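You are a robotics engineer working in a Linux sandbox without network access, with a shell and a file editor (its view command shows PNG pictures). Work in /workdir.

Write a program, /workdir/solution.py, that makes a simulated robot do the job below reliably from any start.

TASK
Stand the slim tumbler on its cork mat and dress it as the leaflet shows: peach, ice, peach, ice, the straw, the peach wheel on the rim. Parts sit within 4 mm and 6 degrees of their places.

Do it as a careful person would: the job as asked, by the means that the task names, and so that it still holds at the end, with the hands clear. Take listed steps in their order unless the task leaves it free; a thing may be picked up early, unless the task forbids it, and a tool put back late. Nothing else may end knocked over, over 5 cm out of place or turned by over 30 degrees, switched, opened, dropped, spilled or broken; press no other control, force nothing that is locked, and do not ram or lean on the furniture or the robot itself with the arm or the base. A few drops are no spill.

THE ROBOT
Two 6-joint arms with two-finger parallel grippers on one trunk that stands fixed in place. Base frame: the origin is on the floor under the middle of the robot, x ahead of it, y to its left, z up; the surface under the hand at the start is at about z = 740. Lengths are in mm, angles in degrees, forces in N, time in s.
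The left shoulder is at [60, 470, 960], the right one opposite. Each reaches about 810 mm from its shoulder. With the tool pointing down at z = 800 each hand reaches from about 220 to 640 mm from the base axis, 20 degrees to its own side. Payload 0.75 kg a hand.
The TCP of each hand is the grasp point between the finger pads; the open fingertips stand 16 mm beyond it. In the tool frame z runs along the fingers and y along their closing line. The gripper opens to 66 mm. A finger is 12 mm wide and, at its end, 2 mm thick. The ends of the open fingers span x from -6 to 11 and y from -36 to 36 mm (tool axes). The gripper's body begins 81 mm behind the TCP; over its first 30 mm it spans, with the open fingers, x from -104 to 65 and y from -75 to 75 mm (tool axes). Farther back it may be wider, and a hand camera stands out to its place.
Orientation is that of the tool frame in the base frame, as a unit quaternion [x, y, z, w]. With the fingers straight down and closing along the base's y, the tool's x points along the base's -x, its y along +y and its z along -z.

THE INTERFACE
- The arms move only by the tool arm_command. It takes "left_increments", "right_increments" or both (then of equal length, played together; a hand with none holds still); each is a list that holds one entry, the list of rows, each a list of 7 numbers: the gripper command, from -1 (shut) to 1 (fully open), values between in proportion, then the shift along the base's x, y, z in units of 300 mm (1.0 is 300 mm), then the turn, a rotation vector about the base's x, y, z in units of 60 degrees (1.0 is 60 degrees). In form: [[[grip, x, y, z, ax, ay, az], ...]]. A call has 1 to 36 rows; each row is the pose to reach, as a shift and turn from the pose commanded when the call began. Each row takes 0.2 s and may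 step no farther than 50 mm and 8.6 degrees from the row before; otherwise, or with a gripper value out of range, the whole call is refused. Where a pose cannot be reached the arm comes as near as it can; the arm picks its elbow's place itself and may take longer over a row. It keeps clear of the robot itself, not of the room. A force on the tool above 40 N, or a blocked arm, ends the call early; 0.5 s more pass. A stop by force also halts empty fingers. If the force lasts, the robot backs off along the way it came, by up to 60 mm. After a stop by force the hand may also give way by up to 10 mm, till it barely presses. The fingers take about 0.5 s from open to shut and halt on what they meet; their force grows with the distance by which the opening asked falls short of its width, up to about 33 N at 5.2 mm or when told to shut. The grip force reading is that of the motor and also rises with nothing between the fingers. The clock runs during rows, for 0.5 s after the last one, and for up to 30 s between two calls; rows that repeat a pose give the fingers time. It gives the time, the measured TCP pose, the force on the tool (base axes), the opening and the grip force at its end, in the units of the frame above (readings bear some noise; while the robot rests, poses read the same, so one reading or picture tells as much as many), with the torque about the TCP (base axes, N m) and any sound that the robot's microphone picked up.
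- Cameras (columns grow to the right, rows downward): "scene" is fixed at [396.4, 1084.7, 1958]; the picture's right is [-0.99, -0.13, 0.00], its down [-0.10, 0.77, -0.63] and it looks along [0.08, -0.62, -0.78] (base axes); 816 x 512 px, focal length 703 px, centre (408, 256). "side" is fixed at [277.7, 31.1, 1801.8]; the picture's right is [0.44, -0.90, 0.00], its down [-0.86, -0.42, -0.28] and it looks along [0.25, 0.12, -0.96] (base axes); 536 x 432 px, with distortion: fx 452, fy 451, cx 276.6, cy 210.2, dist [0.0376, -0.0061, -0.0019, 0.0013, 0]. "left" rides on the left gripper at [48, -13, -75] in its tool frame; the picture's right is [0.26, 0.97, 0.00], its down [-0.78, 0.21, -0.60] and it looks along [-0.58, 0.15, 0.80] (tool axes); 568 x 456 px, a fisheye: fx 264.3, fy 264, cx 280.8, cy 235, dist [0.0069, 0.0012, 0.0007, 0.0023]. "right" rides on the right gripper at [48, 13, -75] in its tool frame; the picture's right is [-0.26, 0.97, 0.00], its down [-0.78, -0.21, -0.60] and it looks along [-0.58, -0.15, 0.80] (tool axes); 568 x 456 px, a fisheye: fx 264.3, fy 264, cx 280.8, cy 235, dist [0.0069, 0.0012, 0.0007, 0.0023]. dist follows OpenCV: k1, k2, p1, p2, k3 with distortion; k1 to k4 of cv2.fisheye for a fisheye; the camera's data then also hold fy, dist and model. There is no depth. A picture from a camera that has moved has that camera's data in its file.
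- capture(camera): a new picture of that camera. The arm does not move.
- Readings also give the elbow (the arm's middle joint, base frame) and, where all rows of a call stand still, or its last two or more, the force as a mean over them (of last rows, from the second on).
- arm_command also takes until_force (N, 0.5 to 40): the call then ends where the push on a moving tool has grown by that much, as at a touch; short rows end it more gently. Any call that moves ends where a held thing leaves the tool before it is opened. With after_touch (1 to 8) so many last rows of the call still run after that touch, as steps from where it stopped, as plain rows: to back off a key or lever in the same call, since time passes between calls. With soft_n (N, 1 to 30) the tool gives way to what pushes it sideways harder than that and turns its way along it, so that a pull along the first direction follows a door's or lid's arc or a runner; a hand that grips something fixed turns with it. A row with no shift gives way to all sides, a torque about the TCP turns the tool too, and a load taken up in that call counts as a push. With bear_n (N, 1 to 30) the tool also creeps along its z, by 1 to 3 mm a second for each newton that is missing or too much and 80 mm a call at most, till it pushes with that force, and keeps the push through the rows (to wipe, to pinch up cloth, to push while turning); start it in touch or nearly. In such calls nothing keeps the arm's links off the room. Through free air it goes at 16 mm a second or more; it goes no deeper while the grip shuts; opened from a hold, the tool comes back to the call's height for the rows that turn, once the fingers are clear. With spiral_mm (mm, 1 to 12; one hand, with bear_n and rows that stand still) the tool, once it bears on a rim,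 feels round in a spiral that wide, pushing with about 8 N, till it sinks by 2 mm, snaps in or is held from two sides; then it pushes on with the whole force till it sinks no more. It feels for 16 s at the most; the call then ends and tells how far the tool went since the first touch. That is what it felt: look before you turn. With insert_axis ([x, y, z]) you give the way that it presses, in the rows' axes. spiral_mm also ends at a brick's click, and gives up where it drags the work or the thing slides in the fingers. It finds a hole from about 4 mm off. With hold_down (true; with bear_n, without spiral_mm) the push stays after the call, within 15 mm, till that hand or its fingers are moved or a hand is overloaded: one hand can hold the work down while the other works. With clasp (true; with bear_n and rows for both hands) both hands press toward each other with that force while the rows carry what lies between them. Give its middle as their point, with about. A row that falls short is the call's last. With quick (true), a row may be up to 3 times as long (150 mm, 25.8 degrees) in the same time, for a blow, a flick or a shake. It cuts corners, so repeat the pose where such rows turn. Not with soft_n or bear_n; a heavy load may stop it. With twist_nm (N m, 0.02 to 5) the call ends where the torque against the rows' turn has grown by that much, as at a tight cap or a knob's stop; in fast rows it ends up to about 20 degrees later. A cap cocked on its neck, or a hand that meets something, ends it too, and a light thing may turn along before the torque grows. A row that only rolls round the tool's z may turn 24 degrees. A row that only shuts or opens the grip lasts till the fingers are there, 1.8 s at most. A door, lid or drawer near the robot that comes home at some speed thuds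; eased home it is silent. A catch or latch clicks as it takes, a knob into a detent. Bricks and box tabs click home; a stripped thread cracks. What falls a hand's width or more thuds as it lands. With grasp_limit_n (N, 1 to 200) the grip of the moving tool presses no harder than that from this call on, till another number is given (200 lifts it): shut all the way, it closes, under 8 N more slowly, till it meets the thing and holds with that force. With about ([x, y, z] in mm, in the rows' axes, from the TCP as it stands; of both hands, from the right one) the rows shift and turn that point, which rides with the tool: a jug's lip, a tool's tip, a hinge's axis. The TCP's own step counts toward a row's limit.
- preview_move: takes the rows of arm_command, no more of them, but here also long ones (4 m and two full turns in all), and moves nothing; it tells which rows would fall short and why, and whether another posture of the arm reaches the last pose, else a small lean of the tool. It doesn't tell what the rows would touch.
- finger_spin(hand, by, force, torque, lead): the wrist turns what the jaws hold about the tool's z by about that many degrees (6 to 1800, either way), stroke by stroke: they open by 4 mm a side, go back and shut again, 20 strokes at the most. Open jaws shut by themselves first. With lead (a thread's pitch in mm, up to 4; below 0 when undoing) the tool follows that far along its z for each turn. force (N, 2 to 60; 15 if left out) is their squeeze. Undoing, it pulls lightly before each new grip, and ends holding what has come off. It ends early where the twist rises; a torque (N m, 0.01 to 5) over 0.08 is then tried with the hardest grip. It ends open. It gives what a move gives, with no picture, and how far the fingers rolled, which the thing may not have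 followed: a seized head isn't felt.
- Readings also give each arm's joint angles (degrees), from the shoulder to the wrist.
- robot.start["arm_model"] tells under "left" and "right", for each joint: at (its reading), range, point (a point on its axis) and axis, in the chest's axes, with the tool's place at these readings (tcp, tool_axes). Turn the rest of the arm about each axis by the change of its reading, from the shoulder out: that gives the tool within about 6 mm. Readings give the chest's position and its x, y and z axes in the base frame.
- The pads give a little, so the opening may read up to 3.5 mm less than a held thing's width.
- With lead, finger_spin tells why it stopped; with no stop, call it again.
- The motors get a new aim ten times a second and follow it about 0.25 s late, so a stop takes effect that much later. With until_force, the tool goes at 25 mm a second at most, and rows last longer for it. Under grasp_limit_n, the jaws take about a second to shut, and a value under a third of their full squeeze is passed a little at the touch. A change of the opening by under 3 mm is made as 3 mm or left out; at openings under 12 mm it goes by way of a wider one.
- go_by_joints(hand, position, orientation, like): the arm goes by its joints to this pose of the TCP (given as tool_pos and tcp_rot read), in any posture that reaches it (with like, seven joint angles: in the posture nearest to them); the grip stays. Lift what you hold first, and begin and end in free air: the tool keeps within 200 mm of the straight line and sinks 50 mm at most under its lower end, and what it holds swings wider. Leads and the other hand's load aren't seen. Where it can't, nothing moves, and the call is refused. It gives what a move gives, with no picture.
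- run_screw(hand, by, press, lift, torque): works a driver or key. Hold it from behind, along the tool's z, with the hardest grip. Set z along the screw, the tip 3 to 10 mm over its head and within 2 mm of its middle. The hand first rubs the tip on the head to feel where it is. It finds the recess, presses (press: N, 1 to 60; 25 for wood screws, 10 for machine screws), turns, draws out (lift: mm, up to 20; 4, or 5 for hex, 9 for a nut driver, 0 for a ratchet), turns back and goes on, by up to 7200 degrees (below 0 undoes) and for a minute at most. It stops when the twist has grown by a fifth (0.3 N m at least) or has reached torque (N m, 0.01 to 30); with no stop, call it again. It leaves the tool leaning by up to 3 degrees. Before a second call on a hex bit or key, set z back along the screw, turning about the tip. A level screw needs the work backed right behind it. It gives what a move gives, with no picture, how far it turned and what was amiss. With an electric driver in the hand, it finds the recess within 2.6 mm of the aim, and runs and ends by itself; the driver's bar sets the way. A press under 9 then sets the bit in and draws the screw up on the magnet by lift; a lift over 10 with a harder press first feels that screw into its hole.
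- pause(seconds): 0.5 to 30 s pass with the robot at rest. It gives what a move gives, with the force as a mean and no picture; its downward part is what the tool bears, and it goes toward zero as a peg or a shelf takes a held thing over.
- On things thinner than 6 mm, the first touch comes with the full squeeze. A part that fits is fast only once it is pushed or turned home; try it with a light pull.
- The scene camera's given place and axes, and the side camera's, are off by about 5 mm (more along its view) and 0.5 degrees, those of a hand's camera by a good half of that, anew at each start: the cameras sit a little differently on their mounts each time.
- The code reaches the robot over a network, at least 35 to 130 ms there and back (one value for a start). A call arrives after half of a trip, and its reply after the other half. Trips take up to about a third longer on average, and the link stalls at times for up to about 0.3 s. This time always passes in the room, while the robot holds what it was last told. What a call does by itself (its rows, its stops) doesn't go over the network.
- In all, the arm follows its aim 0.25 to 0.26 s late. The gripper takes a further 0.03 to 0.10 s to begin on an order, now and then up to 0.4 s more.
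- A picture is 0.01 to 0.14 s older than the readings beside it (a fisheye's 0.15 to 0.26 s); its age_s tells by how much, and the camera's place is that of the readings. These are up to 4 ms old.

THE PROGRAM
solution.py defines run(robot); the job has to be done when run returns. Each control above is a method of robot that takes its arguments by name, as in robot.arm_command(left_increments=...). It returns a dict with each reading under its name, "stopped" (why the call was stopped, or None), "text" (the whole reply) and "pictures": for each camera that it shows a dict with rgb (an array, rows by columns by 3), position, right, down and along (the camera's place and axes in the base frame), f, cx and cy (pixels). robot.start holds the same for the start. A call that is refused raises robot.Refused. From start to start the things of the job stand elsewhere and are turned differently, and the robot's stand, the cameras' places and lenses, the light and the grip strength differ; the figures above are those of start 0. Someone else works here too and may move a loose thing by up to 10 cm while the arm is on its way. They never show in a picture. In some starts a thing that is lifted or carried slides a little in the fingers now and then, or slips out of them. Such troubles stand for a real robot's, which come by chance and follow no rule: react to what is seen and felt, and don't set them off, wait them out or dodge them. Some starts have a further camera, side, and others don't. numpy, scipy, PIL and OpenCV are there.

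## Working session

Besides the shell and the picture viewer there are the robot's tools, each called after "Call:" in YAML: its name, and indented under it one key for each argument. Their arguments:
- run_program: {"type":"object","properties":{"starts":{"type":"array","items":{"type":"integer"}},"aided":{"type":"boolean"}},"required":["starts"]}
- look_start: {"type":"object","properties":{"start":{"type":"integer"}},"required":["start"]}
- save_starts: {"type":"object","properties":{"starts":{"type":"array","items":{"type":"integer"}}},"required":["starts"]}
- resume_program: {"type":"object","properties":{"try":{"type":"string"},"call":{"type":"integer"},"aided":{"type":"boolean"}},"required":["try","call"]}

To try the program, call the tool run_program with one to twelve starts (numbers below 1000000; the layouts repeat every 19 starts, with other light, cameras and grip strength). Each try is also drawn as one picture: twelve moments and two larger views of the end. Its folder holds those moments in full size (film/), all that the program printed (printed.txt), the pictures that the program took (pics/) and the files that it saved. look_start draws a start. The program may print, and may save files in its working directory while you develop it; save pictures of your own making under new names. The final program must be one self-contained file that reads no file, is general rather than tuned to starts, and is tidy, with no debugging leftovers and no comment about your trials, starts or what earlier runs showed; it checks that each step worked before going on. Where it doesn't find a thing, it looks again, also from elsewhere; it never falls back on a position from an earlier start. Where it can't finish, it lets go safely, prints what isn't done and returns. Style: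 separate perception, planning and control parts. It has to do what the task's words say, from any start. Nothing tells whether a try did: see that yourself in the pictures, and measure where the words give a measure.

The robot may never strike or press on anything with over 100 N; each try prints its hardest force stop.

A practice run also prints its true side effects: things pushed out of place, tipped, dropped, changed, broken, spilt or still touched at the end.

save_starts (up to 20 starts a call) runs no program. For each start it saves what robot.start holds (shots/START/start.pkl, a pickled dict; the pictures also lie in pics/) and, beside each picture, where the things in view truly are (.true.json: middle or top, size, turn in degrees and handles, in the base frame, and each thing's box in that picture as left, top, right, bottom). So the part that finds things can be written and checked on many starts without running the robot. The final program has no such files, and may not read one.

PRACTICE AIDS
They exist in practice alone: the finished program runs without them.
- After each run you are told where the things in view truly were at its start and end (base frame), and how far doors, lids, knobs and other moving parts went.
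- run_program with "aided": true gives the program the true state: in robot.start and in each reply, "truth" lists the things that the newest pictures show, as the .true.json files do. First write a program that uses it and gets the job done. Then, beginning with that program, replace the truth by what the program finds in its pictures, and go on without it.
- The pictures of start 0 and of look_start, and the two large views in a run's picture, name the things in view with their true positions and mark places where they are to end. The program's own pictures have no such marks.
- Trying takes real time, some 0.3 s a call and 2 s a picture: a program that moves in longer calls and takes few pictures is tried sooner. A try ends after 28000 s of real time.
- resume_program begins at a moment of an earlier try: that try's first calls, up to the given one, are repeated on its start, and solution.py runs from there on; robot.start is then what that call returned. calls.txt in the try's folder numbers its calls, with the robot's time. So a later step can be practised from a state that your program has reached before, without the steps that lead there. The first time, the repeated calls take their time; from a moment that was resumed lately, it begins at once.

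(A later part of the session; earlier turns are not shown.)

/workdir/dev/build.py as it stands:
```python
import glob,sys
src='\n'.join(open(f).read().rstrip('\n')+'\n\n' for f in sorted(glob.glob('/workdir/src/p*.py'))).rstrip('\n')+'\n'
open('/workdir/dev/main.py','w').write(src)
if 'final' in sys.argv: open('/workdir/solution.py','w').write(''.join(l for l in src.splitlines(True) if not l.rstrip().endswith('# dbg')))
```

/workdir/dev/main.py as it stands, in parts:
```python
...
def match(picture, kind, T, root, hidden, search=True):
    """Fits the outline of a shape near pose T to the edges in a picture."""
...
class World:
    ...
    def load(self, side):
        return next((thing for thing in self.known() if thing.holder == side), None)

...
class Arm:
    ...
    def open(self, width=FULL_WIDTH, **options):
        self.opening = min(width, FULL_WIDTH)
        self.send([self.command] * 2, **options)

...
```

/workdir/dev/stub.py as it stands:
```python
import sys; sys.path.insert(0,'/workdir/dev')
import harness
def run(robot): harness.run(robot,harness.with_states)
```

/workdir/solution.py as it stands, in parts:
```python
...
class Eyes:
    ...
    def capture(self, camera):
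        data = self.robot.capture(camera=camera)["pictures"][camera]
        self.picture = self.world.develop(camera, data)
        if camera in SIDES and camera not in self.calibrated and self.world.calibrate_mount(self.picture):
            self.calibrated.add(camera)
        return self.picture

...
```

View /workdir/tmp/a.png

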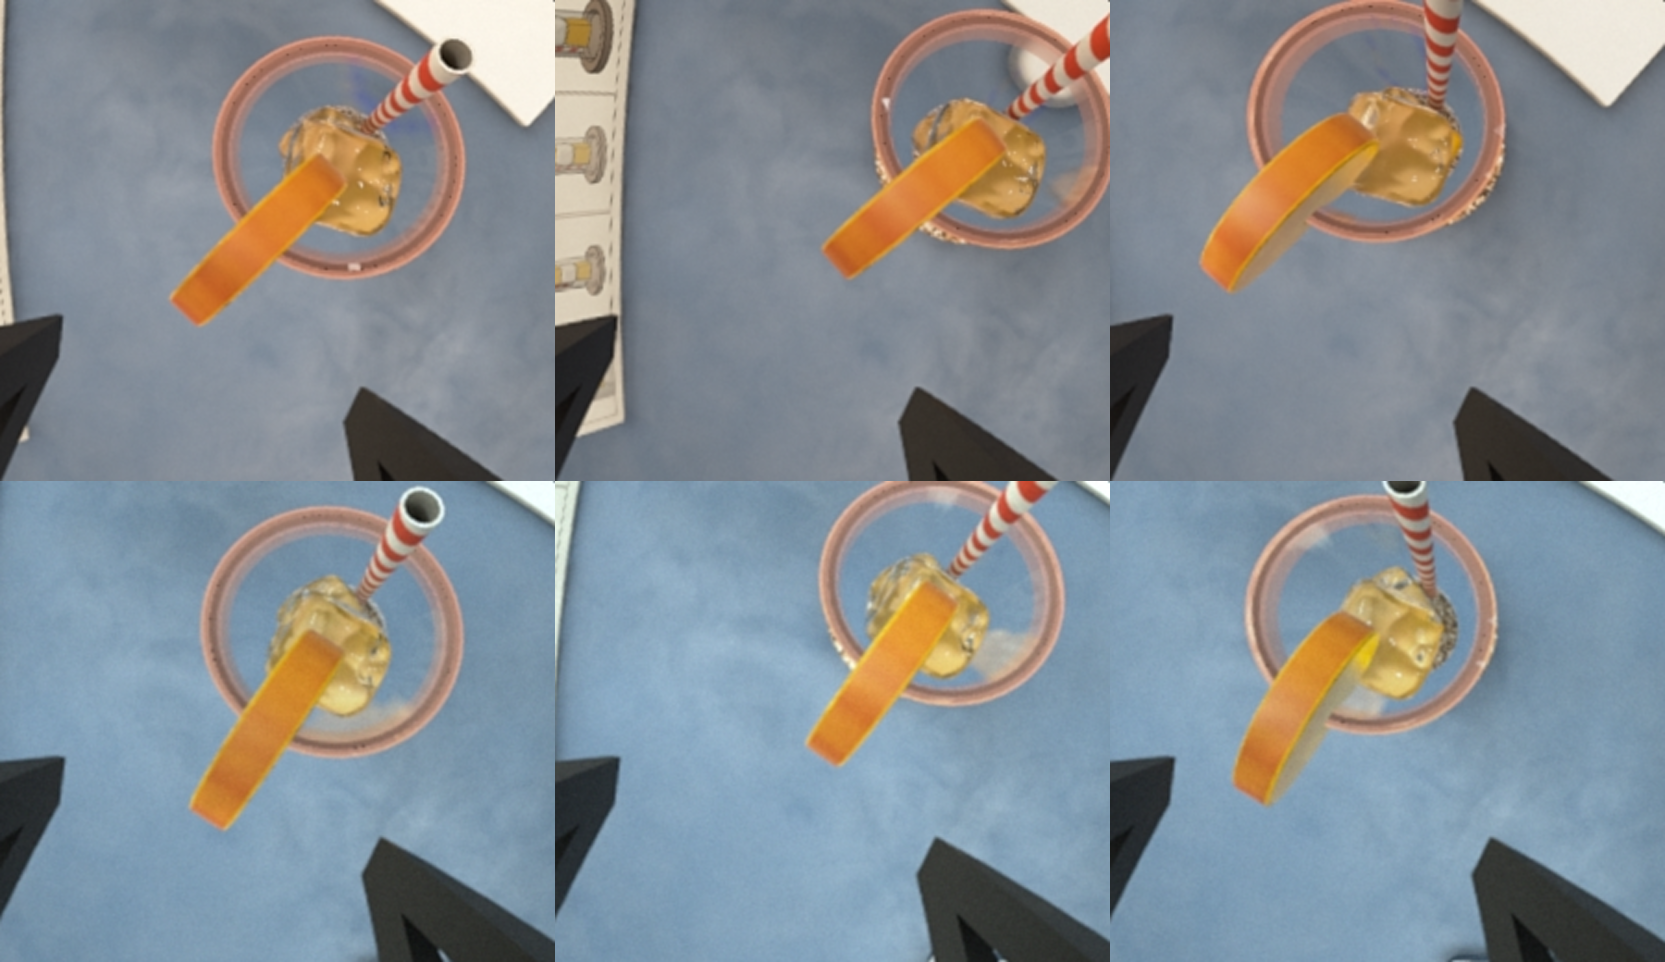

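```bash
cd /workdir && awk '$1>118 && $1<146' runs/101_start94/calls.txt | tr '\n' ';'; echo; awk '$1>284 && $1<322' runs/101_start99/calls.txt | tr '\n' ';'; cat > dev/x_probe.py <<'E'
import numpy as np
def run(robot):
    r = robot.start
    print("start", r["t"], r["left_tool_pos"], r["left_tcp_rot"], r["left_grip_width"], r["left_finger_force"], r["stopped"], [l for l in r["text"].split("\n") if "sound" in l or "heard" in l])
    for c in ("scene", "left") * 4:
        r = robot.capture(camera=c)
        print(r.get("t"), c, [(t["centre"], t["yaw"], t["tilt"]) for t in r["truth"] if t["name"] == "ice block"])
E
cp dev/x_probe.py solution.py; sed -n '/def route/,/^def /p' src/p4_planning.py | head -60
```

```text
119 151.4 s arm_command;120 151.6 s capture;121 153.4 s arm_command;122 153.6 s capture;123 155.1 s arm_command;124 156.1 s arm_command;125 157.2 s arm_command;126 158.2 s arm_command;127 159.3 s arm_command;128 160.3 s arm_command;129 160.5 s capture;130 162.2 s arm_command;131 163.3 s arm_command;132 164.3 s arm_command;133 165.4 s arm_command;134 166.4 s arm_command;135 167.5 s arm_command;136 167.6 s capture;137 168.8 s arm_command;138 169.8 s arm_command;139 172.0 s arm_command;140 173.1 s arm_command;141 174.5 s arm_command;142 174.6 s capture;143 179.2 s arm_command;144 179.3 s capture;145 180.7 s arm_command;
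285 395.2 s arm_command;286 396.2 s arm_command;287 397.2 s arm_command;288 398.2 s arm_command;289 398.4 s capture;290 400.1 s arm_command;291 401.1 s arm_command;292 402.1 s arm_command;293 402.2 s capture;294 403.4 s arm_command;295 405.6 s arm_command;296 406.6 s arm_command;297 408.1 s arm_command;298 408.3 s capture;299 412.5 s arm_command;300 412.6 s capture;301 413.9 s arm_command;302 417.4 s arm_command;303 417.5 s capture;304 420.9 s arm_command;305 421.0 s capture;306 425.9 s arm_command;307 426.0 s capture;308 430.1 s arm_command;309 430.2 s capture;310 432.3 s arm_command;311 432.4 s capture;312 435.7 s arm_command;313 435.9 s capture;314 440.9 s arm_command;315 440.9 s capture;316 445.7 s arm_command;317 445.8 s capture;318 451.1 s arm_command;319 454.3 s arm_command;320 454.4 s capture;321 457.4 s arm_command;    def route(self, goal, width, level=False, step=26.0, gap=14.0, ignore=()):
        """Up, across and down to the goal, as low as is clear. With level, a load stays upright."""
        joints, here = self.present(), self.world.tool(self.side)
        ends = min(self.clearance(here, width, ignore), self.clearance(goal, width, ignore))
        for height in max(here[2, 3], goal[2, 3]) + np.arange(0, 260, 15):
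            first, second = (self.within_reach(shifted(T, (height - T[2, 3]) * UP)) for T in (here, goal))
            up = self.line(joints, first, step) if height > here[2, 3] + 1 else []
            across = (self.line if level else self.sweep)(up[-1] if up else joints, second, step)
            wanted = gap if height > max(here[2, 3], goal[2, 3]) else min(gap, max(ends - 1, 8))
            if all(self.clearance(self.kinematics.forward(q)[0], width, ignore) >= wanted for q in across):
                return up + across + (self.line(across[-1], goal, step) if height > goal[2, 3] + 1 else [])
        raise Trouble("no clear route")
```

Call:
resume_program:
  try: "101_start94"
  call: 143
  aided: true

```text
start 94: the program ran to its end; ended at 180 s after 8 calls; force stops 0; side effects: none; picture: runs/102_start94/film.png
truly, at the start (base frame, mm): rimmed cork mat middle [580.0, 237.0, 745.0], turned -85.0 degrees; slim sugared tumbler middle [715.0, 357.0, 820.0], turned -101.0 degrees; peach piece middle [406.0, 132.0, 764.0], turned -76.0 degrees; ice block middle [571.0, 638.0, 760.0], turned -93.0 degrees; peach piece middle [458.0, 89.0, 764.0], turned -96.0 degrees; ice block middle [560.0, 580.0, 760.0], turned -107.0 degrees; peach wheel middle [435.0, 28.0, 786.0], turned -88.0 degrees; striped straw middle [494.0, -111.0, 841.0], turned -79.0 degrees; garnish board middle [434.0, 78.0, 761.0], turned -88.0 degrees; wooden straw stand middle [491.0, -110.0, 765.0], turned -79.0 degrees
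truly, at the end (base frame, mm): rimmed cork mat middle [581.0, 237.0, 745.0], turned -85.0 degrees; slim sugared tumbler middle [580.0, 238.0, 825.0], turned -115.0 degrees; peach piece middle [406.0, 132.0, 764.0], turned -76.0 degrees; ice block middle [571.0, 638.0, 760.0], turned -93.0 degrees; peach piece middle [582.0, 238.0, 773.0], turned -31.0 degrees; ice block middle [782.0, 617.0, 756.0], turned 90.0 degrees; peach wheel middle [435.0, 28.0, 786.0], turned -88.0 degrees; striped straw middle [494.0, -111.0, 841.0], turned -79.0 degrees; steel ice pan middle [568.0, 610.0, 746.0], turned -101.0 degrees; peach cube middle [349.0, -549.0, 753.0], turned -105.0 degrees; cocktail cherry middle [396.0, -561.0, 753.0], turned -78.0 degrees; wooden straw stand middle [491.0, -110.0, 765.0], turned -79.0 degrees; square fruit dish middle [366.0, -579.0, 746.0], turned -105.0 degrees; peach cube middle [383.0, -609.0, 753.0], turned -87.0 degrees; leaflet middle [867.0, 157.0, 873.0], turned -105.0 degrees
start 179.2 [594.6, 462.9, 966.1] [-0.347, 0.929, 0.042, 0.121] 0.0 22.3 stopped in row 13 (left hand): the held thing left the tool; the commanded pose is now the measured one ['heard: thud']
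None scene [([571.0, 638.0, 760.0], -93.0, 7), ([782.0, 617.0, 756.0], 90.0, 103)]
None left [([571.0, 638.0, 760.0], -93.0, 7), ([782.0, 617.0, 756.0], 90.0, 103)]
None scene [([571.0, 638.0, 760.0], -93.0, 7), ([782.0, 617.0, 756.0], 90.0, 103)]
None left [([571.0, 638.0, 760.0], -93.0, 7), ([782.0, 617.0, 756.0], 90.0, 103)]
None scene [([571.0, 638.0, 760.0], -93.0, 7), ([782.0, 617.0, 756.0], 90.0, 103)]
None left [([571.0, 638.0, 760.0], -93.0, 7), ([782.0, 617.0, 756.0], 90.0, 103)]
None scene [([571.0, 638.0, 760.0], -93.0, 7), ([782.0, 617.0, 756.0], 90.0, 103)]
None left [([571.0, 638.0, 760.0], -93.0, 7), ([782.0, 617.0, 756.0], 90.0, 103)]
```

Call:
resume_program:
  try: "101_start99"
  call: 299
  aided: true

```text
start 99: the program ran to its end; ended at 414 s after 8 calls; force stops 0; side effects: none; picture: runs/103_start99/film.png
truly, at the start (base frame, mm): rimmed cork mat middle [574.0, 240.0, 745.0], turned -114.0 degrees; slim sugared tumbler middle [685.0, 383.0, 820.0], turned -123.0 degrees; peach piece middle [458.0, 144.0, 764.0], turned -99.0 degrees; ice block middle [592.0, 536.0, 760.0], turned -95.0 degrees; peach piece middle [489.0, 84.0, 764.0], turned -119.0 degrees; ice block middle [578.0, 478.0, 760.0], turned -109.0 degrees; peach wheel middle [444.0, 37.0, 786.0], turned -111.0 degrees; striped straw middle [574.0, -179.0, 841.0], turned -74.0 degrees; garnish board middle [462.0, 84.0, 761.0], turned -111.0 degrees; wooden straw stand middle [571.0, -178.0, 765.0], turned -74.0 degrees; steel ice pan middle [587.0, 508.0, 746.0], turned -103.0 degrees
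truly, at the end (base frame, mm): rimmed cork mat middle [574.0, 239.0, 745.0], turned -114.0 degrees; slim sugared tumbler middle [574.0, 240.0, 825.0], turned -140.0 degrees; peach piece middle [572.0, 246.0, 773.0], turned 126.0 degrees; ice block middle [685.0, 20.0, 756.0], turned -140.0 degrees; peach piece middle [568.0, 244.0, 832.0], turned -33.0 degrees; ice block middle [576.0, 234.0, 803.0], turned 124.0 degrees; peach wheel middle [444.0, 37.0, 786.0], turned -111.0 degrees; striped straw middle [574.0, -179.0, 841.0], turned -74.0 degrees; steel ice pan middle [587.0, 508.0, 746.0], turned -103.0 degrees; leaflet middle [872.0, 166.0, 873.0], turned -107.0 degrees; peach cube middle [349.0, -549.0, 753.0], turned -105.0 degrees; wooden straw stand middle [571.0, -178.0, 765.0], turned -74.0 degrees; cocktail cherry middle [396.0, -561.0, 753.0], turned -78.0 degrees; garnish board middle [462.0, 84.0, 761.0], turned -111.0 degrees; square fruit dish middle [366.0, -579.0, 746.0], turned -105.0 degrees; peach cube middle [383.0, -609.0, 753.0], turned -87.0 degrees
start 412.5 [598.7, 333.2, 971.8] [0.113, 0.982, -0.021, 0.148] 0.4 0.1 stopped in row 15 (left hand): the held thing left the tool; the commanded pose is now the measured one ['heard: thud']
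None scene [([685.0, 20.0, 756.0], -140.0, 7), ([576.0, 234.0, 803.0], 124.0, 87)]
None left [([685.0, 20.0, 756.0], -140.0, 7), ([576.0, 234.0, 803.0], 124.0, 87)]
None scene [([685.0, 20.0, 756.0], -140.0, 7), ([576.0, 234.0, 803.0], 124.0, 87)]
None left [([685.0, 20.0, 756.0], -140.0, 7), ([576.0, 234.0, 803.0], 124.0, 87)]
None scene [([685.0, 20.0, 756.0], -140.0, 7), ([576.0, 234.0, 803.0], 124.0, 87)]
None left [([685.0, 20.0, 756.0], -140.0, 7), ([576.0, 234.0, 803.0], 124.0, 87)]
None scene [([685.0, 20.0, 756.0], -140.0, 7), ([576.0, 234.0, 803.0], 124.0, 87)]
None left [([685.0, 20.0, 756.0], -140.0, 7), ([576.0, 234.0, 803.0], 124.0, 87)]
```

```bash
cd /workdir && cp dev/final_101.py solution.py; cat runs/102_start94/printed.txt runs/103_start99/printed.txt | cut -c1-260
```

```text
start 179.2 [594.6, 462.9, 966.1] [-0.347, 0.929, 0.042, 0.121] 0.0 22.3 stopped in row 13 (left hand): the held thing left the tool; the commanded pose is now the measured one ['heard: thud']
None scene [([571.0, 638.0, 760.0], -93.0, 7), ([782.0, 617.0, 756.0], 90.0, 103)]
None left [([571.0, 638.0, 760.0], -93.0, 7), ([782.0, 617.0, 756.0], 90.0, 103)]
None scene [([571.0, 638.0, 760.0], -93.0, 7), ([782.0, 617.0, 756.0], 90.0, 103)]
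None left [([571.0, 638.0, 760.0], -93.0, 7), ([782.0, 617.0, 756.0], 90.0, 103)]
None scene [([571.0, 638.0, 760.0], -93.0, 7), ([782.0, 617.0, 756.0], 90.0, 103)]
None left [([571.0, 638.0, 760.0], -93.0, 7), ([782.0, 617.0, 756.0], 90.0, 103)]
None scene [([571.0, 638.0, 760.0], -93.0, 7), ([782.0, 617.0, 756.0], 90.0, 103)]
None left [([571.0, 638.0, 760.0], -93.0, 7), ([782.0, 617.0, 756.0], 90.0, 103)]
start 412.5 [598.7, 333.2, 971.8] [0.113, 0.982, -0.021, 0.148] 0.4 0.1 stopped in row 15 (left hand): the held thing left the tool; the commanded pose is now the measured one ['heard: thud']
None scene [([685.0, 20.0, 756.0], -140.0, 7), ([576.0, 234.0, 803.0], 124.0, 87)]
None left [([685.0, 20.0, 756.0], -140.0, 7), ([576.0, 234.0, 803.0], 124.0, 87)]
None scene [([685.0, 20.0, 756.0], -140.0, 7), ([576.0, 234.0, 803.0], 124.0, 87)]
None left [([685.0, 20.0, 756.0], -140.0, 7), ([576.0, 234.0, 803.0], 124.0, 87)]
None scene [([685.0, 20.0, 756.0], -140.0, 7), ([576.0, 234.0, 803.0], 124.0, 87)]
None left [([685.0, 20.0, 756.0], -140.0, 7), ([576.0, 234.0, 803.0], 124.0, 87)]
None scene [([685.0, 20.0, 756.0], -140.0, 7), ([576.0, 234.0, 803.0], 124.0, 87)]
None left [([685.0, 20.0, 756.0], -140.0, 7), ([576.0, 234.0, 803.0], 124.0, 87)]
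```

```bash
cd /workdir && grep -h "left the tool" runs/0[67]*/printed.txt runs/08[14]*/printed.txt | cut -c1-90 | sort | uniq -c | head; sed -n '1,/def line/p' src/p4_planning.py; sed -n '/def within_reach/,/def route/p' src/p4_planning.py
```

```text
      1   STOP stopped in row 1 (left hand): the held thing left the tool; the commanded pose is n
      1   STOP stopped in row 2 (left hand): the held thing left the tool; the commanded pose is n
      1   STOP stopped in row 7 (left hand): the held thing left the tool; the commanded pose is n
      1   STOP stopped in row 8 (left hand): the held thing left the tool; the commanded pose is n
      1 Trying again, as the left arm was stopped: stopped in row 13 (left hand): the held thing l
      1 Trying again, as the left arm was stopped: stopped in row 14 (left hand): the held thing l
      1 Trying again, as the left arm was stopped: stopped in row 24 (left hand): the held thing l
      1 Trying again, as the left arm was stopped: stopped in row 29 (left hand): the held thing l
      1 [101] Trying again, as the left arm was stopped: stopped in row 8 (left hand): the held th
      1 [120] Trying again, as the left arm was stopped: stopped in row 7 (left hand): the held th
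# ======================================================================================
# Planning
# ======================================================================================

FULL_WIDTH = 66.0


def hand_at(point, heading, lean, bank=0.0):
    """The pose with the pads at the point and the fingers leaning along the heading. Unbanked, they close level."""
    ahead, c, s = direction(heading), np.cos(np.radians(lean)), np.sin(np.radians(lean))
    x, z = -c * ahead - s * UP, s * ahead - c * UP
    R = turn(bank * ahead) @ np.array([x, np.cross(z, x), z]).T
    return pose(point - R @ PAD, R)


def holding(held, T, heading=None):
    """The hand's pose that brings its load to pose T. A round load is turned to give the hand this heading."""
    if heading is not None:
        T = T @ pose(rotation=turn((heading - heading_of(inverse(held))) * UP))
    return T @ inverse(held)


def centred(held, kind):
    """A thing's pose in the tool frame once the pads have closed on it."""
    if kind is STRAW:
        held = pose(PAD, turn_onto(held[:3, 2], held[:3, 2] * [1, 0, 1])) @ shifted(held, -PAD)
    if kind.period:
        face = max(np.vstack([held[:3, :3].T, -held[:3, :3].T]), key=lambda normal: normal[1])
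        held = pose(held[:3, 3], turn_onto(face, [0, 1, 0]) @ held[:3, :3])
    return shifted(held, [0, -held[1, 3], 0])


def heading_of(T):
    return bearing(T[:3, 1]) - 90


def straw_gap(obstacles, outward):
    """The side of the glass on which the straw has most room. Obstacles are (points, how far they give way)."""
    sides = np.arange(0, 360, 4.0)
    hulls = [(cv2.convexHull(points[:, :2].astype(np.float32)), give) for points, give in obstacles]
    rooms = np.array([[give - STRAW_RADIUS - cv2.pointPolygonTest(hull, spot[:2], True) for hull, give in hulls]
                      for spot in ring(GLASS_BORE - STRAW_RADIUS, 0, len(sides))])
    risks = sum(np.roll(np.exp(-rooms / 1.5).sum(1), k) for k in range(-2, 3))
    askew = abs(wrapped(sides - outward, 180))      # across the arm, the wheel's place opposite is hard to reach
    risks = risks * np.interp(askew, (55, 70, 80), (1, 2, 8)) + 0.25 * (askew > 45)
    print("gap", sides[np.argmin(risks)], rooms[np.argmin(risks)])  # dbg
    return float(sides[np.argmin(risks)])


@lru_cache(maxsize=64)
def hand_boxes(width):
    """Boxes round the gripper in the tool frame, as pairs of corners."""
    boxes = [((-108, -25, -150), (-30, 25, -80)), ((-42, -75, -140), (42, 75, -80)),
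             ((35, -28, -110), (66, 28, -62)), ((-38, -38, -240), (38, 38, -140))]
    cuts = np.array([[z, *xs, ys[1]] for z, xs, ys in FINGER_CUTS[::-1]])
    levels = (16.4, 12, 8, 3, -3, -9, -15, -22, -30, -40, -52, -82)
    for z1, z0 in zip(levels, levels[1:]):
        x0, x1, thick = (np.interp(z0, cuts[:, 0], column) for column in cuts.T[1:])
        boxes += [((x0, width / 2, z0), (x1, width / 2 + thick, z1)),
                  ((x0, -width / 2 - thick, z0), (x1, -width / 2, z1))]
    return np.array(boxes, float)


def box_points(boxes, spacing):
    return np.vstack([np.stack(np.meshgrid(*(np.linspace(a, b, 2 + int((b - a) / spacing)) for a, b in zip(*box))),
                               -1).reshape(-1, 3) for box in boxes])


def distance_to_boxes(points, boxes):
    outside = np.maximum(boxes[:, 0] - points[:, None], points[:, None] - boxes[:, 1])
    return float(np.sqrt((np.maximum(outside, 0) ** 2).sum(-1).min()))


class Planner:
    """Picks poses and routes for one arm."""
    LONGEST_REACH = 594.0   # from shoulder to wrist

    def __init__(self, world, side):
        self.world, self.side = world, side
        self.model = world.arms[side]
        self.kinematics = self.model.kinematics

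    def outward(self, point):
        return bearing(point - self.kinematics.shoulder)

    def wrist(self, T):
        """The wrist's place as seen from the shoulder."""
        return placed(T, [0, 0, -200]) - self.kinematics.shoulder

    def within_reach(self, T):
        """The pose, drawn in toward the shoulder as far as is needed."""
        wrist = self.wrist(T)
        excess = length(wrist[:2]) - np.sqrt((self.LONGEST_REACH - 3) ** 2 - wrist[2] ** 2)
        return shifted(T, -max(excess, 0) * direction(bearing(wrist)))

    def view(self, point, height, lean=15.0, swing=0.0):
        """A pose from which the hand's camera sees a point well."""
        heading = self.outward(point) + swing
        ahead = (height + 70) * np.tan(np.radians(lean + 8)) - 65
        return self.within_reach(hand_at(point + height * UP - ahead * direction(heading), heading, lean))

    def view_down(self, point):
        """A pose with the hand's camera at or over the point, from where it sees what is right below."""
        mount = self.world.cameras[self.side].pose[:3, 3]
        spin = pose(rotation=turn(-90 * UP))
        options = [(lean / 5 + higher / 3, pose(point + higher * UP - T[:3, :3] @ mount, T[:3, :3]))
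                   for lean, higher in itertools.product(range(15, 45, 5), (0, 15, 30))
                   for T in [hand_at(point, self.outward(point), lean) @ spin]]
        return self.choose(options, FULL_WIDTH, rise=0.0)

    def present(self):
        return self.kinematics.solve(self.world.tool(self.side), self.model.true_joints())

    def posture(self, T):
        """The joints for a pose, with the elbow up and the wrist bent the usual way."""
        joints = self.kinematics.solve(T, [-bearing(self.wrist(T)), 30, 70, 0, 60, 0])
        if joints[4] < 0:
            joints[3:] = joints[3] + 180, -joints[4], joints[5] + 180
        return wrapped(joints)

    def strain(self, T):
        """How awkward a pose is for the arm; infinite if it is out of reach."""
        reach = length(self.wrist(T))
        if reach > self.LONGEST_REACH:
            return np.inf
        joints, limits = self.posture(T), self.kinematics.limits
        miss = length(twist_between(self.kinematics.forward(joints)[0], T))
        if miss > 0.5 or joints[4] < 12 or (joints < limits[:, 0] + 8).any() or (joints > limits[:, 1] - 8).any():
            return np.inf
        return max(reach - 555, 0) / 4 + max(30 - joints[4], 0) / 2 + max(abs(joints[5]) - 60, 0) / 30

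    def clearance(self, T, width, ignore=()):
        """The least gap that the hand and its load leave to the things and the table."""
        boxes, to_tool = hand_boxes(width), inverse(T)
        gaps = [placed(T, box_points(boxes, 1e3))[:, 2].min() - TABLE]
        loads = [placed(T @ thing.pose, thing.kind.bulk) for thing in self.world.known() if thing.holder == self.side]
        for thing in self.world.known():
            if thing not in ignore and thing.holder != self.side:
                at, bulk = self.world.where(thing), thing.kind.bulk
                gaps.append(distance_to_boxes(placed(to_tool @ at, bulk), boxes))
                bounds = np.array([[bulk.min(0), bulk.max(0)]])
                gaps += [distance_to_boxes(placed(inverse(at), load), bounds) for load in loads]
        for other in self.world.arms.values():
            at = self.world.tool(other.side)
            if other is not self.model and length(at[:3, 3] - T[:3, 3]) < 350:
                gaps.append(distance_to_boxes(placed(to_tool @ at, box_points(hand_boxes(other.width), 25)), boxes))
        return min(gaps)

    def cheapest(self, options, width, ignore=(), rise=60.0):
        """The full cost and the best of (cost, pose, ...) options that the hand can come down to from above."""
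        best, best_cost = None, np.inf
        for option in sorted(options, key=lambda option: option[0]):
            cost, T = option[:2]
            if cost >= best_cost:
                break
            cost += max(self.strain(T), self.strain(shifted(T, rise * UP)))
            if cost < best_cost:
                gap = min(self.clearance(shifted(T, dz * UP), width, ignore) for dz in (0, rise / 2, rise))
                cost += np.inf if gap < 2 else 2 * max(12 - gap, 0)
                if cost < best_cost:
                    best, best_cost = option, cost
        return best_cost, best

    def choose(self, options, width, ignore=(), rise=60.0):
        """The best option, less its cost."""
        _, best = self.cheapest(options, width, ignore, rise)
        if best is None:
            raise Trouble("no pose is in reach and clear")
        return best[1:] if len(best) > 2 else best[1]

    def line(self, joints, goal, step=26.0):
    def within_reach(self, T):
        """The pose, drawn in toward the shoulder as far as is needed."""
        wrist = self.wrist(T)
        excess = length(wrist[:2]) - np.sqrt((self.LONGEST_REACH - 3) ** 2 - wrist[2] ** 2)
        return shifted(T, -max(excess, 0) * direction(bearing(wrist)))

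    def view(self, point, height, lean=15.0, swing=0.0):
        """A pose from which the hand's camera sees a point well."""
        heading = self.outward(point) + swing
        ahead = (height + 70) * np.tan(np.radians(lean + 8)) - 65
        return self.within_reach(hand_at(point + height * UP - ahead * direction(heading), heading, lean))

    def view_down(self, point):
        """A pose with the hand's camera at or over the point, from where it sees what is right below."""
        mount = self.world.cameras[self.side].pose[:3, 3]
        spin = pose(rotation=turn(-90 * UP))
        options = [(lean / 5 + higher / 3, pose(point + higher * UP - T[:3, :3] @ mount, T[:3, :3]))
                   for lean, higher in itertools.product(range(15, 45, 5), (0, 15, 30))
                   for T in [hand_at(point, self.outward(point), lean) @ spin]]
        return self.choose(options, FULL_WIDTH, rise=0.0)

    def present(self):
        return self.kinematics.solve(self.world.tool(self.side), self.model.true_joints())

    def posture(self, T):
        """The joints for a pose, with the elbow up and the wrist bent the usual way."""
        joints = self.kinematics.solve(T, [-bearing(self.wrist(T)), 30, 70, 0, 60, 0])
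        if joints[4] < 0:
            joints[3:] = joints[3] + 180, -joints[4], joints[5] + 180
        return wrapped(joints)

    def strain(self, T):
        """How awkward a pose is for the arm; infinite if it is out of reach."""
        reach = length(self.wrist(T))
        if reach > self.LONGEST_REACH:
            return np.inf
        joints, limits = self.posture(T), self.kinematics.limits
        miss = length(twist_between(self.kinematics.forward(joints)[0], T))
        if miss > 0.5 or joints[4] < 12 or (joints < limits[:, 0] + 8).any() or (joints > limits[:, 1] - 8).any():
            return np.inf
        return max(reach - 555, 0) / 4 + max(30 - joints[4], 0) / 2 + max(abs(joints[5]) - 60, 0) / 30

    def clearance(self, T, width, ignore=()):
        """The least gap that the hand and its load leave to the things and the table."""
        boxes, to_tool = hand_boxes(width), inverse(T)
        gaps = [placed(T, box_points(boxes, 1e3))[:, 2].min() - TABLE]
        loads = [placed(T @ thing.pose, thing.kind.bulk) for thing in self.world.known() if thing.holder == self.side]
        for thing in self.world.known():
            if thing not in ignore and thing.holder != self.side:
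                at, bulk = self.world.where(thing), thing.kind.bulk
                gaps.append(distance_to_boxes(placed(to_tool @ at, bulk), boxes))
                bounds = np.array([[bulk.min(0), bulk.max(0)]])
                gaps += [distance_to_boxes(placed(inverse(at), load), bounds) for load in loads]
        for other in self.world.arms.values():
            at = self.world.tool(other.side)
            if other is not self.model and length(at[:3, 3] - T[:3, 3]) < 350:
                gaps.append(distance_to_boxes(placed(to_tool @ at, box_points(hand_boxes(other.width), 25)), boxes))
        return min(gaps)

    def cheapest(self, options, width, ignore=(), rise=60.0):
        """The full cost and the best of (cost, pose, ...) options that the hand can come down to from above."""
        best, best_cost = None, np.inf
        for option in sorted(options, key=lambda option: option[0]):
            cost, T = option[:2]
            if cost >= best_cost:
                break
            cost += max(self.strain(T), self.strain(shifted(T, rise * UP)))
            if cost < best_cost:
                gap = min(self.clearance(shifted(T, dz * UP), width, ignore) for dz in (0, rise / 2, rise))
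                cost += np.inf if gap < 2 else 2 * max(12 - gap, 0)
                if cost < best_cost:
                    best, best_cost = option, cost
        return best_cost, best

    def choose(self, options, width, ignore=(), rise=60.0):
        """The best option, less its cost."""
        _, best = self.cheapest(options, width, ignore, rise)
        if best is None:
            raise Trouble("no pose is in reach and clear")
        return best[1:] if len(best) > 2 else best[1]

    def line(self, joints, goal, step=26.0):
        """Joint steps that take the tool straight to the goal."""
        start = self.kinematics.forward(joints)[0]
        way = twist_between(start, goal)
        count = int(np.ceil(max(length(way[:3]) / step, length(way[3:]) / min(5.5, step / 2), 1)))
        path = []
        for k in range(1, count + 1):
            joints = self.kinematics.solve(nudged(start, way * k / count), joints)
            path.append(joints)
        return path

    def sweep(self, joints, goal, step=26.0):
        """Even joint steps to the goal."""
        way = self.posture(goal) - joints
        speeds = np.array([self.kinematics.forward(joints + f * way)[1] @ way for f in np.linspace(0, 1, 7)])
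        count = int(np.ceil(max(np.linalg.norm(speeds[:, :3], axis=1).max() / step,
                                np.linalg.norm(speeds[:, 3:], axis=1).max() / 5.5, abs(way).max() / 9, 1)))
        return [joints + way * k / count for k in range(1, count + 1)]

    def route(self, goal, width, level=False, step=26.0, gap=14.0, ignore=()):
```

```bash
cd /workdir && cat dev/x_drop.py; grep -h "DROP\|drop" runs/09[2-4]*/dbg.txt | head -5
```

```text
"""lets pieces fall during their carry, to try the recovery"""
import harness, numpy as np, sys
def stage(names,last=4):
    def entry(r):
        import main as m
        rng=np.random.default_rng(int(abs(r.start['left_tool_pos'][0])*10+abs(r.start['right_tool_pos'][1])*1000))
        job=m.Job(r); steps=job.steps; todo=set(names); travel=m.Arm.travel
        def dropping(arm,goal,**kw):
            load=job.world.load(arm.side)
            if load is None or load.name not in todo or sys._getframe(1).f_code.co_name not in('add_piece','add_wheel','sink_straw'): return travel(arm,goal,**kw)
            todo.discard(load.name); path=arm.plan.route(goal,arm.width,**kw)
            k=int(len(path)*rng.uniform(.5,1.05)); k=min(max(k,4),len(path)); arm.follow(path[:k-3],rest=0)
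            arm.opening=50.; arm.follow(path[k-3:k],rest=0); arm.opening=0.; arm.send([arm.command]*4)
            m.print('dropped',load.name,arm.tool[:3,3]); raise m.Trouble('staged')
        m.Arm.travel=dropping
        orig=m.Job.complete
        def complete(j,step):
            ok=orig(j,step); s=j.__dict__.pop('steps'); harness.save_state(m,j,f'state_{len(r.log)}.pkl'); j.steps=s; return ok
        m.Job.complete=complete
        try: job.steps=lambda:steps()[:last]; job.run()
        finally: m.Arm.travel=travel; m.Job.complete=orig
    return entry
[104] Try dropped peach 1 [516.6 161.9 969.4]
[185] Try dropped ice 1 [617.3 490.8 973.8]
[252] Try dropped peach 2 [549.4 239.  971.7]
[321] Try dropped ice 2 [613.7 574.2 971. ]
[108] Try dropped peach 1 [496.3 109.9 971.4]
```

```bash
cd /workdir && cat > dev/scat.py <<'E'
import pickle,glob,re,numpy as np
for f in sorted(glob.glob('/workdir/runs/09[2-4]*/dbg.txt')):
    st,log=pickle.load(open(f.replace('dbg.txt','log.pkl'),'rb'))
    tr=[(k,rep['truth']) for k,(n,kw,rep) in enumerate(log) if n=='capture' and 'truth' in rep]
    for l in open(f):
        g=re.match(r'\[(\d+)\] Try dropped (\w+) \d \[(.*)\]',l)
        if not g: continue
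        k=int(g[1]); at=np.array(g[3].split(),float); name={'ice':'ice block','peach':'peach piece'}[g[2]]
        old=[t['centre'] for kk,T in tr if kk<k for t in T if t['name']==name]
        new=next((t['centre'] for kk,T in tr if k<=kk<k+60 for t in T if t['name']==name and t['centre'][2]<768 and min(np.hypot(*np.subtract(t['centre'],o)[:2]) for o in old)>4),None)
        print(f.split('/')[-2],g[2],at.round(),new,None if new is None else (np.subtract(new,at)[:2].round(),round(np.hypot(*np.subtract(new,at)[:2]))))
E
python dev/scat.py | sort -k2,2 | sed 's/array//' | cut -c1-110
```

```text
092_start1 ice [614. 574. 971.] [599.0, 614.0, 760.0] (([-15.,  40.]), 42)
092_start1 ice [617. 491. 974.] [610.0, 527.0, 759.0] (([-7., 36.]), 37)
092_start12 ice [610. 310. 972.] [595.0, 378.0, 755.0] (([-16.,  68.]), 70)
092_start12 ice [663. 371. 971.] [623.0, 438.0, 755.0] (([-40.,  67.]), 78)
092_start14 ice [600. 415. 971.] [438.0, 505.0, 756.0] (([-162.,   90.]), 185)
092_start14 ice [619. 464. 968.] [689.0, 462.0, 755.0] (([70., -2.]), 70)
092_start27 ice [652. 478. 967.] [685.0, 531.0, 760.0] (([33., 53.]), 62)
092_start27 ice [683. 523. 969.] [686.0, 583.0, 760.0] (([ 3., 60.]), 60)
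092_start4 ice [576. 249. 967.] [588.0, 413.0, 756.0] (([ 12., 164.]), 164)
092_start4 ice [600. 363. 970.] [593.0, 547.0, 760.0] (([ -7., 184.]), 184)
092_start6 ice [608. 488. 969.] [565.0, 728.0, 755.0] (([-43., 240.]), 244)
092_start1 peach [517. 162. 969.] [575.0, 192.0, 754.0] (([58., 30.]), 66)
092_start1 peach [549. 239. 972.] [483.0, 184.0, 754.0] (([-66., -55.]), 86)
092_start12 peach [455. 141. 972.] [433.0, 96.0, 764.0] (([-22., -45.]), 50)
092_start12 peach [496. 110. 971.] [465.0, 87.0, 764.0] (([-31., -23.]), 39)
092_start14 peach [504. 155. 975.] [475.0, 158.0, 754.0] (([-29.,   3.]), 29)
092_start14 peach [530. 161. 970.] [475.0, 285.0, 754.0] (([-55., 124.]), 136)
092_start27 peach [504.  82. 972.] [489.0, 39.0, 764.0] (([-15., -43.]), 45)
092_start27 peach [583. 238. 972.] [557.0, 206.0, 754.0] (([-26., -32.]), 41)
092_start4 peach [492. 166. 972.] None None
092_start4 peach [544. 170. 970.] [486.0, 226.0, 754.0] (([-58.,  56.]), 81)
092_start6 peach [460. 158. 975.] None None
092_start6 peach [541. 171. 973.] [556.0, 143.0, 754.0] (([ 15., -28.]), 32)
```

```bash
cd /workdir && python dev/build.py && cp dev/stub.py solution.py
```

```text
(no output)
```

Call:
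run_program:
  starts: [94,99]
  aided: true

```text
start 94: the program ran to its end; ended at 700 s after 543 calls; force stops 0; side effects: none; picture: runs/104_start94/film.png
truly, at the start (base frame, mm): rimmed cork mat middle [580.0, 237.0, 745.0], turned -85.0 degrees; slim sugared tumbler middle [715.0, 357.0, 820.0], turned -101.0 degrees; peach piece middle [406.0, 132.0, 764.0], turned -76.0 degrees; ice block middle [571.0, 638.0, 760.0], turned -93.0 degrees; peach piece middle [458.0, 89.0, 764.0], turned -96.0 degrees; ice block middle [560.0, 580.0, 760.0], turned -107.0 degrees; peach wheel middle [435.0, 28.0, 786.0], turned -88.0 degrees; striped straw middle [494.0, -111.0, 841.0], turned -79.0 degrees; garnish board middle [434.0, 78.0, 761.0], turned -88.0 degrees; wooden straw stand middle [491.0, -110.0, 765.0], turned -79.0 degrees
truly, at the end (base frame, mm): rimmed cork mat middle [581.0, 237.0, 745.0], turned -85.0 degrees; slim sugared tumbler middle [579.0, 237.0, 825.0], turned -115.0 degrees; peach piece middle [579.0, 243.0, 833.0], turned -28.0 degrees; ice block middle [578.0, 243.0, 864.0], turned -109.0 degrees; peach piece middle [583.0, 239.0, 773.0], turned 2.0 degrees; ice block middle [580.0, 230.0, 804.0], turned -97.0 degrees; peach wheel middle [553.0, 235.0, 909.0], turned 6.0 degrees; striped straw middle [598.0, 239.0, 854.0], turned 49.0 degrees; peach cube middle [349.0, -549.0, 753.0], turned -105.0 degrees; cocktail cherry middle [396.0, -561.0, 753.0], turned -78.0 degrees; steel ice pan middle [568.0, 610.0, 746.0], turned -101.0 degrees; wooden straw stand middle [492.0, -110.0, 765.0], turned -79.0 degrees; square fruit dish middle [366.0, -579.0, 746.0], turned -105.0 degrees; peach cube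 middle [383.0, -609.0, 753.0], turned -87.0 degrees
[334] Trying again, as a piece is in the straw's way.
calls 543 pics 138 cpu 39

start 99: the program ran to its end; ended at 702 s after 537 calls; force stops 0; side effects: none; picture: runs/104_start99/film.png
truly, at the start (base frame, mm): rimmed cork mat middle [574.0, 240.0, 745.0], turned -114.0 degrees; slim sugared tumbler middle [685.0, 383.0, 820.0], turned -123.0 degrees; peach piece middle [458.0, 144.0, 764.0], turned -99.0 degrees; ice block middle [592.0, 536.0, 760.0], turned -95.0 degrees; peach piece middle [489.0, 84.0, 764.0], turned -119.0 degrees; ice block middle [578.0, 478.0, 760.0], turned -109.0 degrees; peach wheel middle [444.0, 37.0, 786.0], turned -111.0 degrees; striped straw middle [574.0, -179.0, 841.0], turned -74.0 degrees; garnish board middle [462.0, 84.0, 761.0], turned -111.0 degrees; wooden straw stand middle [571.0, -178.0, 765.0], turned -74.0 degrees; steel ice pan middle [587.0, 508.0, 746.0], turned -103.0 degrees
truly, at the end (base frame, mm): rimmed cork mat middle [574.0, 240.0, 745.0], turned -114.0 degrees; slim sugared tumbler middle [575.0, 238.0, 825.0], turned -139.0 degrees; peach piece middle [573.0, 236.0, 773.0], turned -112.0 degrees; ice block middle [576.0, 233.0, 802.0], turned -99.0 degrees; peach piece middle [574.0, 244.0, 830.0], turned -33.0 degrees; ice block middle [576.0, 244.0, 862.0], turned -120.0 degrees; peach wheel middle [550.0, 248.0, 909.0], turned -20.0 degrees; striped straw middle [593.0, 233.0, 854.0], turned 12.0 degrees; steel ice pan middle [587.0, 508.0, 746.0], turned -103.0 degrees; wooden straw stand middle [570.0, -178.0, 765.0], turned -74.0 degrees; peach cube middle [349.0, -549.0, 753.0], turned -105.0 degrees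; cocktail cherry middle [396.0, -561.0, 753.0], turned -78.0 degrees; square fruit dish middle [366.0, -579.0, 746.0], turned -105.0 degrees; peach cube middle [383.0, -609.0, 753.0], turned -87.0 degrees
[30] slid? glass False
[32] slid? glass False
[34] slid? glass False
calls 537 pics 134 cpu 38
```

```bash
cd /workdir && cp dev/final_101.py solution.py; grep -h "took\|Trying\|real" runs/104_start9[49]/dbg.txt | cut -c1-140 | uniq | head -50
```

```text
[17] took glass off [-0.6  0.1 -0. ] width 57.7
[64] took peach 1 off [ 0.2  0.6 -1. ] width 27.0
[107] took ice 1 off [-0.8 -0.5 -0.3] width 30.2
[150] took peach 2 off [-0.1 -1.2  0.1] width 27.3
[190] took ice 2 off [0.6 0.  0. ] width 31.7
[237] took straw off [ 0.2 -0.7 -0.3] width 5.5
[275] took straw off [ 0.5 -0.1  0. ] width 5.7
[334] Trying again, as a piece is in the straw's way.
[447] took wheel off [ 0.5  0.2 -0.8] width 9.6
[510] took straw off [ 0.5 -0.2  1.2] width 5.7
[28] took glass off [1.2 0.9 0.6] width 57.2
[105] took peach 1 off [-0.1  0.2 -0. ] width 26.2
[146] took ice 1 off [-0.6 -0.2  0.8] width 30.2
[206] took peach 2 off [-0.2  1.   0.3] width 26.8
[247] took ice 2 off [ 0.4  0.3 -0.6] width 31.5
[297] took straw off [-0.4 -0.7  0.1] width 5.7
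[369] took straw off [ 0.6 -0.8  0.2] width 5.6
[494] took wheel off [-1.1 -0.9 -0.7] width 9.6
```

```bash
cd /workdir && python - <<'E'
import cv2,glob,numpy as np
def pic(run,call):
    calls=[l.split() for l in open(f'runs/{run}/calls.txt')]
    n=sum(1 for c in calls[:call] if c[-1]=='capture')
    fs=[f for f in sorted(glob.glob(f'runs/{run}/pics/*.png')) if not f.split('/')[-1].startswith('000')]
    return fs[n-1]
L=[('101_start94',136),('101_start94',142),('101_start99',293),('101_start99',298),('104_start94',107),('104_start94',109),('104_start99',247),('104_start99',249)]
ims=[]
for r,c in L:
    f=pic(r,c); im=cv2.resize(cv2.imread(f)[90:300,170:400],None,fx=1.85,fy=1.85,interpolation=cv2.INTER_CUBIC); cv2.putText(im,f'{r} {c}',(5,20),0,.6,(0,255,0),2); ims.append(im)
cv2.imwrite('tmp/a.png',np.vstack([np.hstack(ims[:4]),np.hstack(ims[4:])]))
E
```

```text
(no output)
```

View /workdir/tmp/a.png

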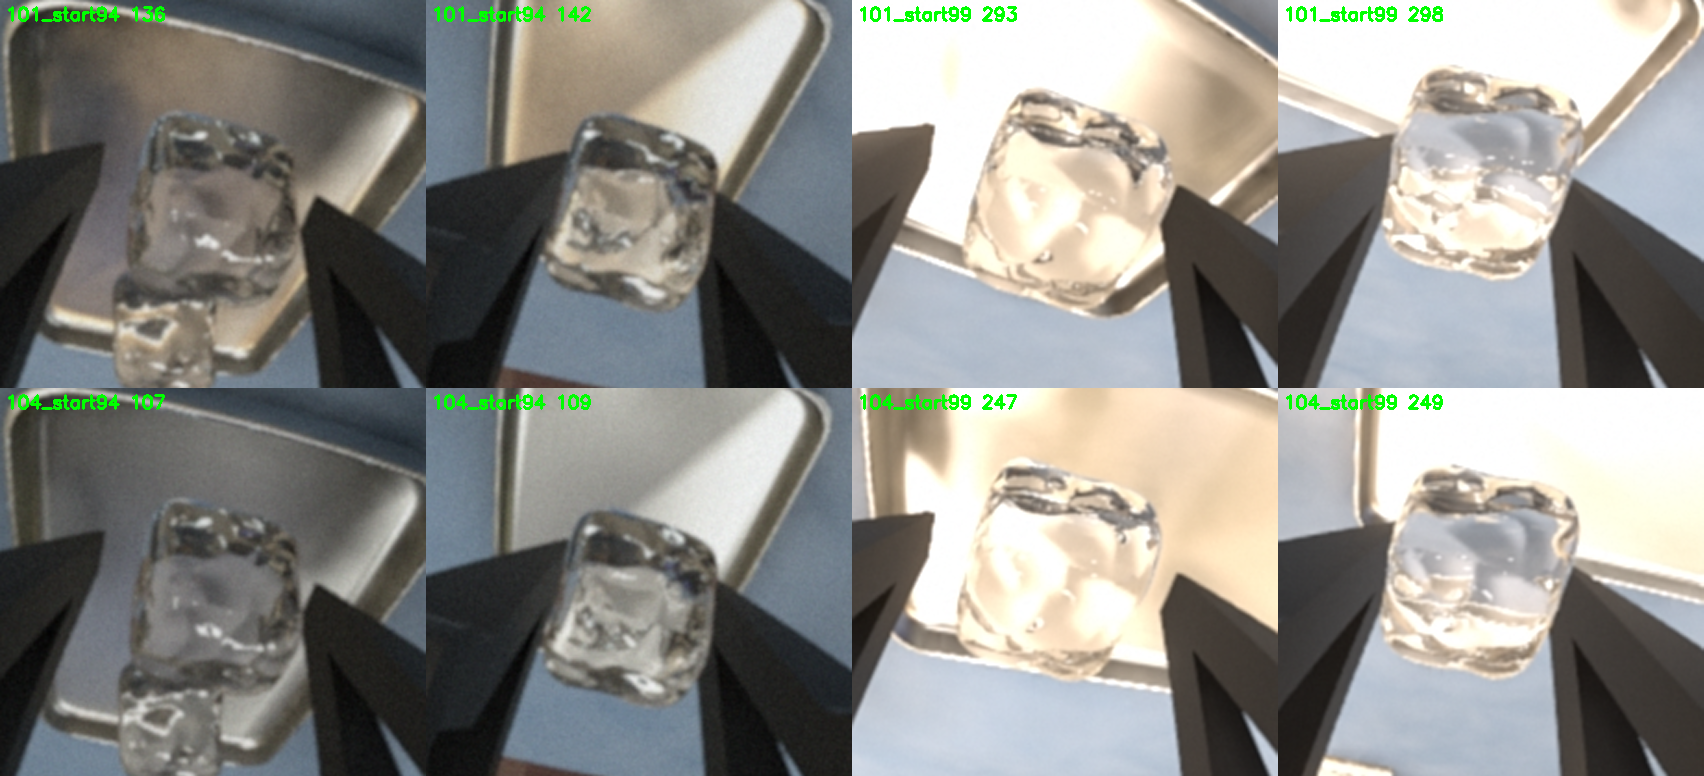

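```bash
cd /workdir && cat > dev/x_fly.py <<'E'
import numpy as np
def fly(robot, force, to, top=970, dx=0):
    p = np.array(robot.start["left_tool_pos"])
    ice = lambda r: [t["centre"] for t in r["truth"] if t["name"] == "ice block"]
    up = np.array([0, 0, top - p[2]]); way = np.array([to[0] - p[0] + dx, to[1] - p[1], 0])
    n, k = int(abs(up[2]) / 26) + 1, int(np.linalg.norm(way) / 26) + 1
    pts = [up * i / n for i in range(1, n + 1)] + [up + way * i / k for i in range(1, k + 1)]
    r = robot.arm_command(left_increments=[[[-1, *(q / 300), 0, 0, 0] for q in pts + pts[-1:] * 8]], grasp_limit_n=force)
    print(force, r["stopped"], r["left_tool_pos"], r["left_grip_width"], ice(robot.capture(camera="scene")))
E
cat > solution.py <<'E'
import sys; sys.path.insert(0,'/workdir/dev')
import x_fly
def run(robot): x_fly.fly(robot, 12, (570, 330))
E
```

```text
(no output)
```

Call:
resume_program:
  try: "101_start94"
  call: 142
  aided: true

```text
start 94: the program ran to its end; ended at 179 s after 2 calls; force stops 0; side effects: none; picture: runs/105_start94/film.png
truly, at the start (base frame, mm): rimmed cork mat middle [580.0, 237.0, 745.0], turned -85.0 degrees; slim sugared tumbler middle [715.0, 357.0, 820.0], turned -101.0 degrees; peach piece middle [406.0, 132.0, 764.0], turned -76.0 degrees; ice block middle [571.0, 638.0, 760.0], turned -93.0 degrees; peach piece middle [458.0, 89.0, 764.0], turned -96.0 degrees; ice block middle [560.0, 580.0, 760.0], turned -107.0 degrees; peach wheel middle [435.0, 28.0, 786.0], turned -88.0 degrees; striped straw middle [494.0, -111.0, 841.0], turned -79.0 degrees; garnish board middle [434.0, 78.0, 761.0], turned -88.0 degrees; wooden straw stand middle [491.0, -110.0, 765.0], turned -79.0 degrees
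truly, at the end (base frame, mm): rimmed cork mat middle [581.0, 237.0, 745.0], turned -85.0 degrees; slim sugared tumbler middle [580.0, 238.0, 825.0], turned -115.0 degrees; peach piece middle [406.0, 132.0, 764.0], turned -76.0 degrees; ice block middle [580.0, 653.0, 760.0], turned -100.0 degrees; peach piece middle [582.0, 238.0, 773.0], turned -31.0 degrees; ice block middle [546.0, 629.0, 759.0], turned 52.0 degrees; peach wheel middle [435.0, 28.0, 786.0], turned -88.0 degrees; striped straw middle [494.0, -111.0, 841.0], turned -79.0 degrees; steel ice pan middle [567.0, 610.0, 746.0], turned -101.0 degrees; peach cube middle [349.0, -549.0, 753.0], turned -105.0 degrees; cocktail cherry middle [396.0, -561.0, 753.0], turned -78.0 degrees; wooden straw stand middle [491.0, -110.0, 765.0], turned -79.0 degrees; square fruit dish middle [366.0, -579.0, 746.0], turned -105.0 degrees; peach cube middle [383.0, -609.0, 753.0], turned -87.0 degrees; leaflet middle [867.0, 157.0, 873.0], turned -105.0 degrees; garnish board middle [434.0, 78.0, 761.0], turned -88.0 degrees
12 stopped in row 15 (left hand): the held thing left the tool; the commanded pose is now the measured one [575.7, 401.8, 984.5] 3.1 [[580.0, 653.0, 760.0], [546.0, 629.0, 759.0]]
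```

```bash
cd /workdir && sed -i 's/x_fly.fly(robot, 12/x_fly.fly(robot, 5/' solution.py
```

```text
(no output)
```

Call:
resume_program:
  try: "101_start94"
  call: 142
  aided: true

```text
start 94: the program ran to its end; ended at 180 s after 2 calls; force stops 0; side effects: pg ice1 is still touched; picture: runs/106_start94/film.png
truly, at the start (base frame, mm): rimmed cork mat middle [580.0, 237.0, 745.0], turned -85.0 degrees; slim sugared tumbler middle [715.0, 357.0, 820.0], turned -101.0 degrees; peach piece middle [406.0, 132.0, 764.0], turned -76.0 degrees; ice block middle [571.0, 638.0, 760.0], turned -93.0 degrees; peach piece middle [458.0, 89.0, 764.0], turned -96.0 degrees; ice block middle [560.0, 580.0, 760.0], turned -107.0 degrees; peach wheel middle [435.0, 28.0, 786.0], turned -88.0 degrees; striped straw middle [494.0, -111.0, 841.0], turned -79.0 degrees; garnish board middle [434.0, 78.0, 761.0], turned -88.0 degrees; wooden straw stand middle [491.0, -110.0, 765.0], turned -79.0 degrees
truly, at the end (base frame, mm): rimmed cork mat middle [581.0, 237.0, 745.0], turned -85.0 degrees; slim sugared tumbler middle [580.0, 238.0, 825.0], turned -115.0 degrees; peach piece middle [406.0, 132.0, 764.0], turned -76.0 degrees; ice block middle [571.0, 638.0, 760.0], turned -93.0 degrees; ice block middle [577.0, 335.0, 976.0], turned -104.0 degrees; peach wheel middle [435.0, 28.0, 786.0], turned -88.0 degrees; striped straw middle [494.0, -111.0, 841.0], turned -79.0 degrees; peach cube middle [349.0, -549.0, 753.0], turned -105.0 degrees; cocktail cherry middle [396.0, -561.0, 753.0], turned -78.0 degrees; wooden straw stand middle [491.0, -110.0, 765.0], turned -79.0 degrees; steel ice pan middle [568.0, 610.0, 746.0],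 turned -101.0 degrees; leaflet middle [867.0, 157.0, 873.0], turned -105.0 degrees; square fruit dish middle [366.0, -579.0, 746.0], turned -105.0 degrees; garnish board middle [434.0, 78.0, 761.0], turned -88.0 degrees; peach cube middle [383.0, -609.0, 753.0], turned -87.0 degrees
5 None [576.7, 331.0, 983.7] 30.4 [[571.0, 638.0, 760.0], [577.0, 335.0, 976.0]]
```

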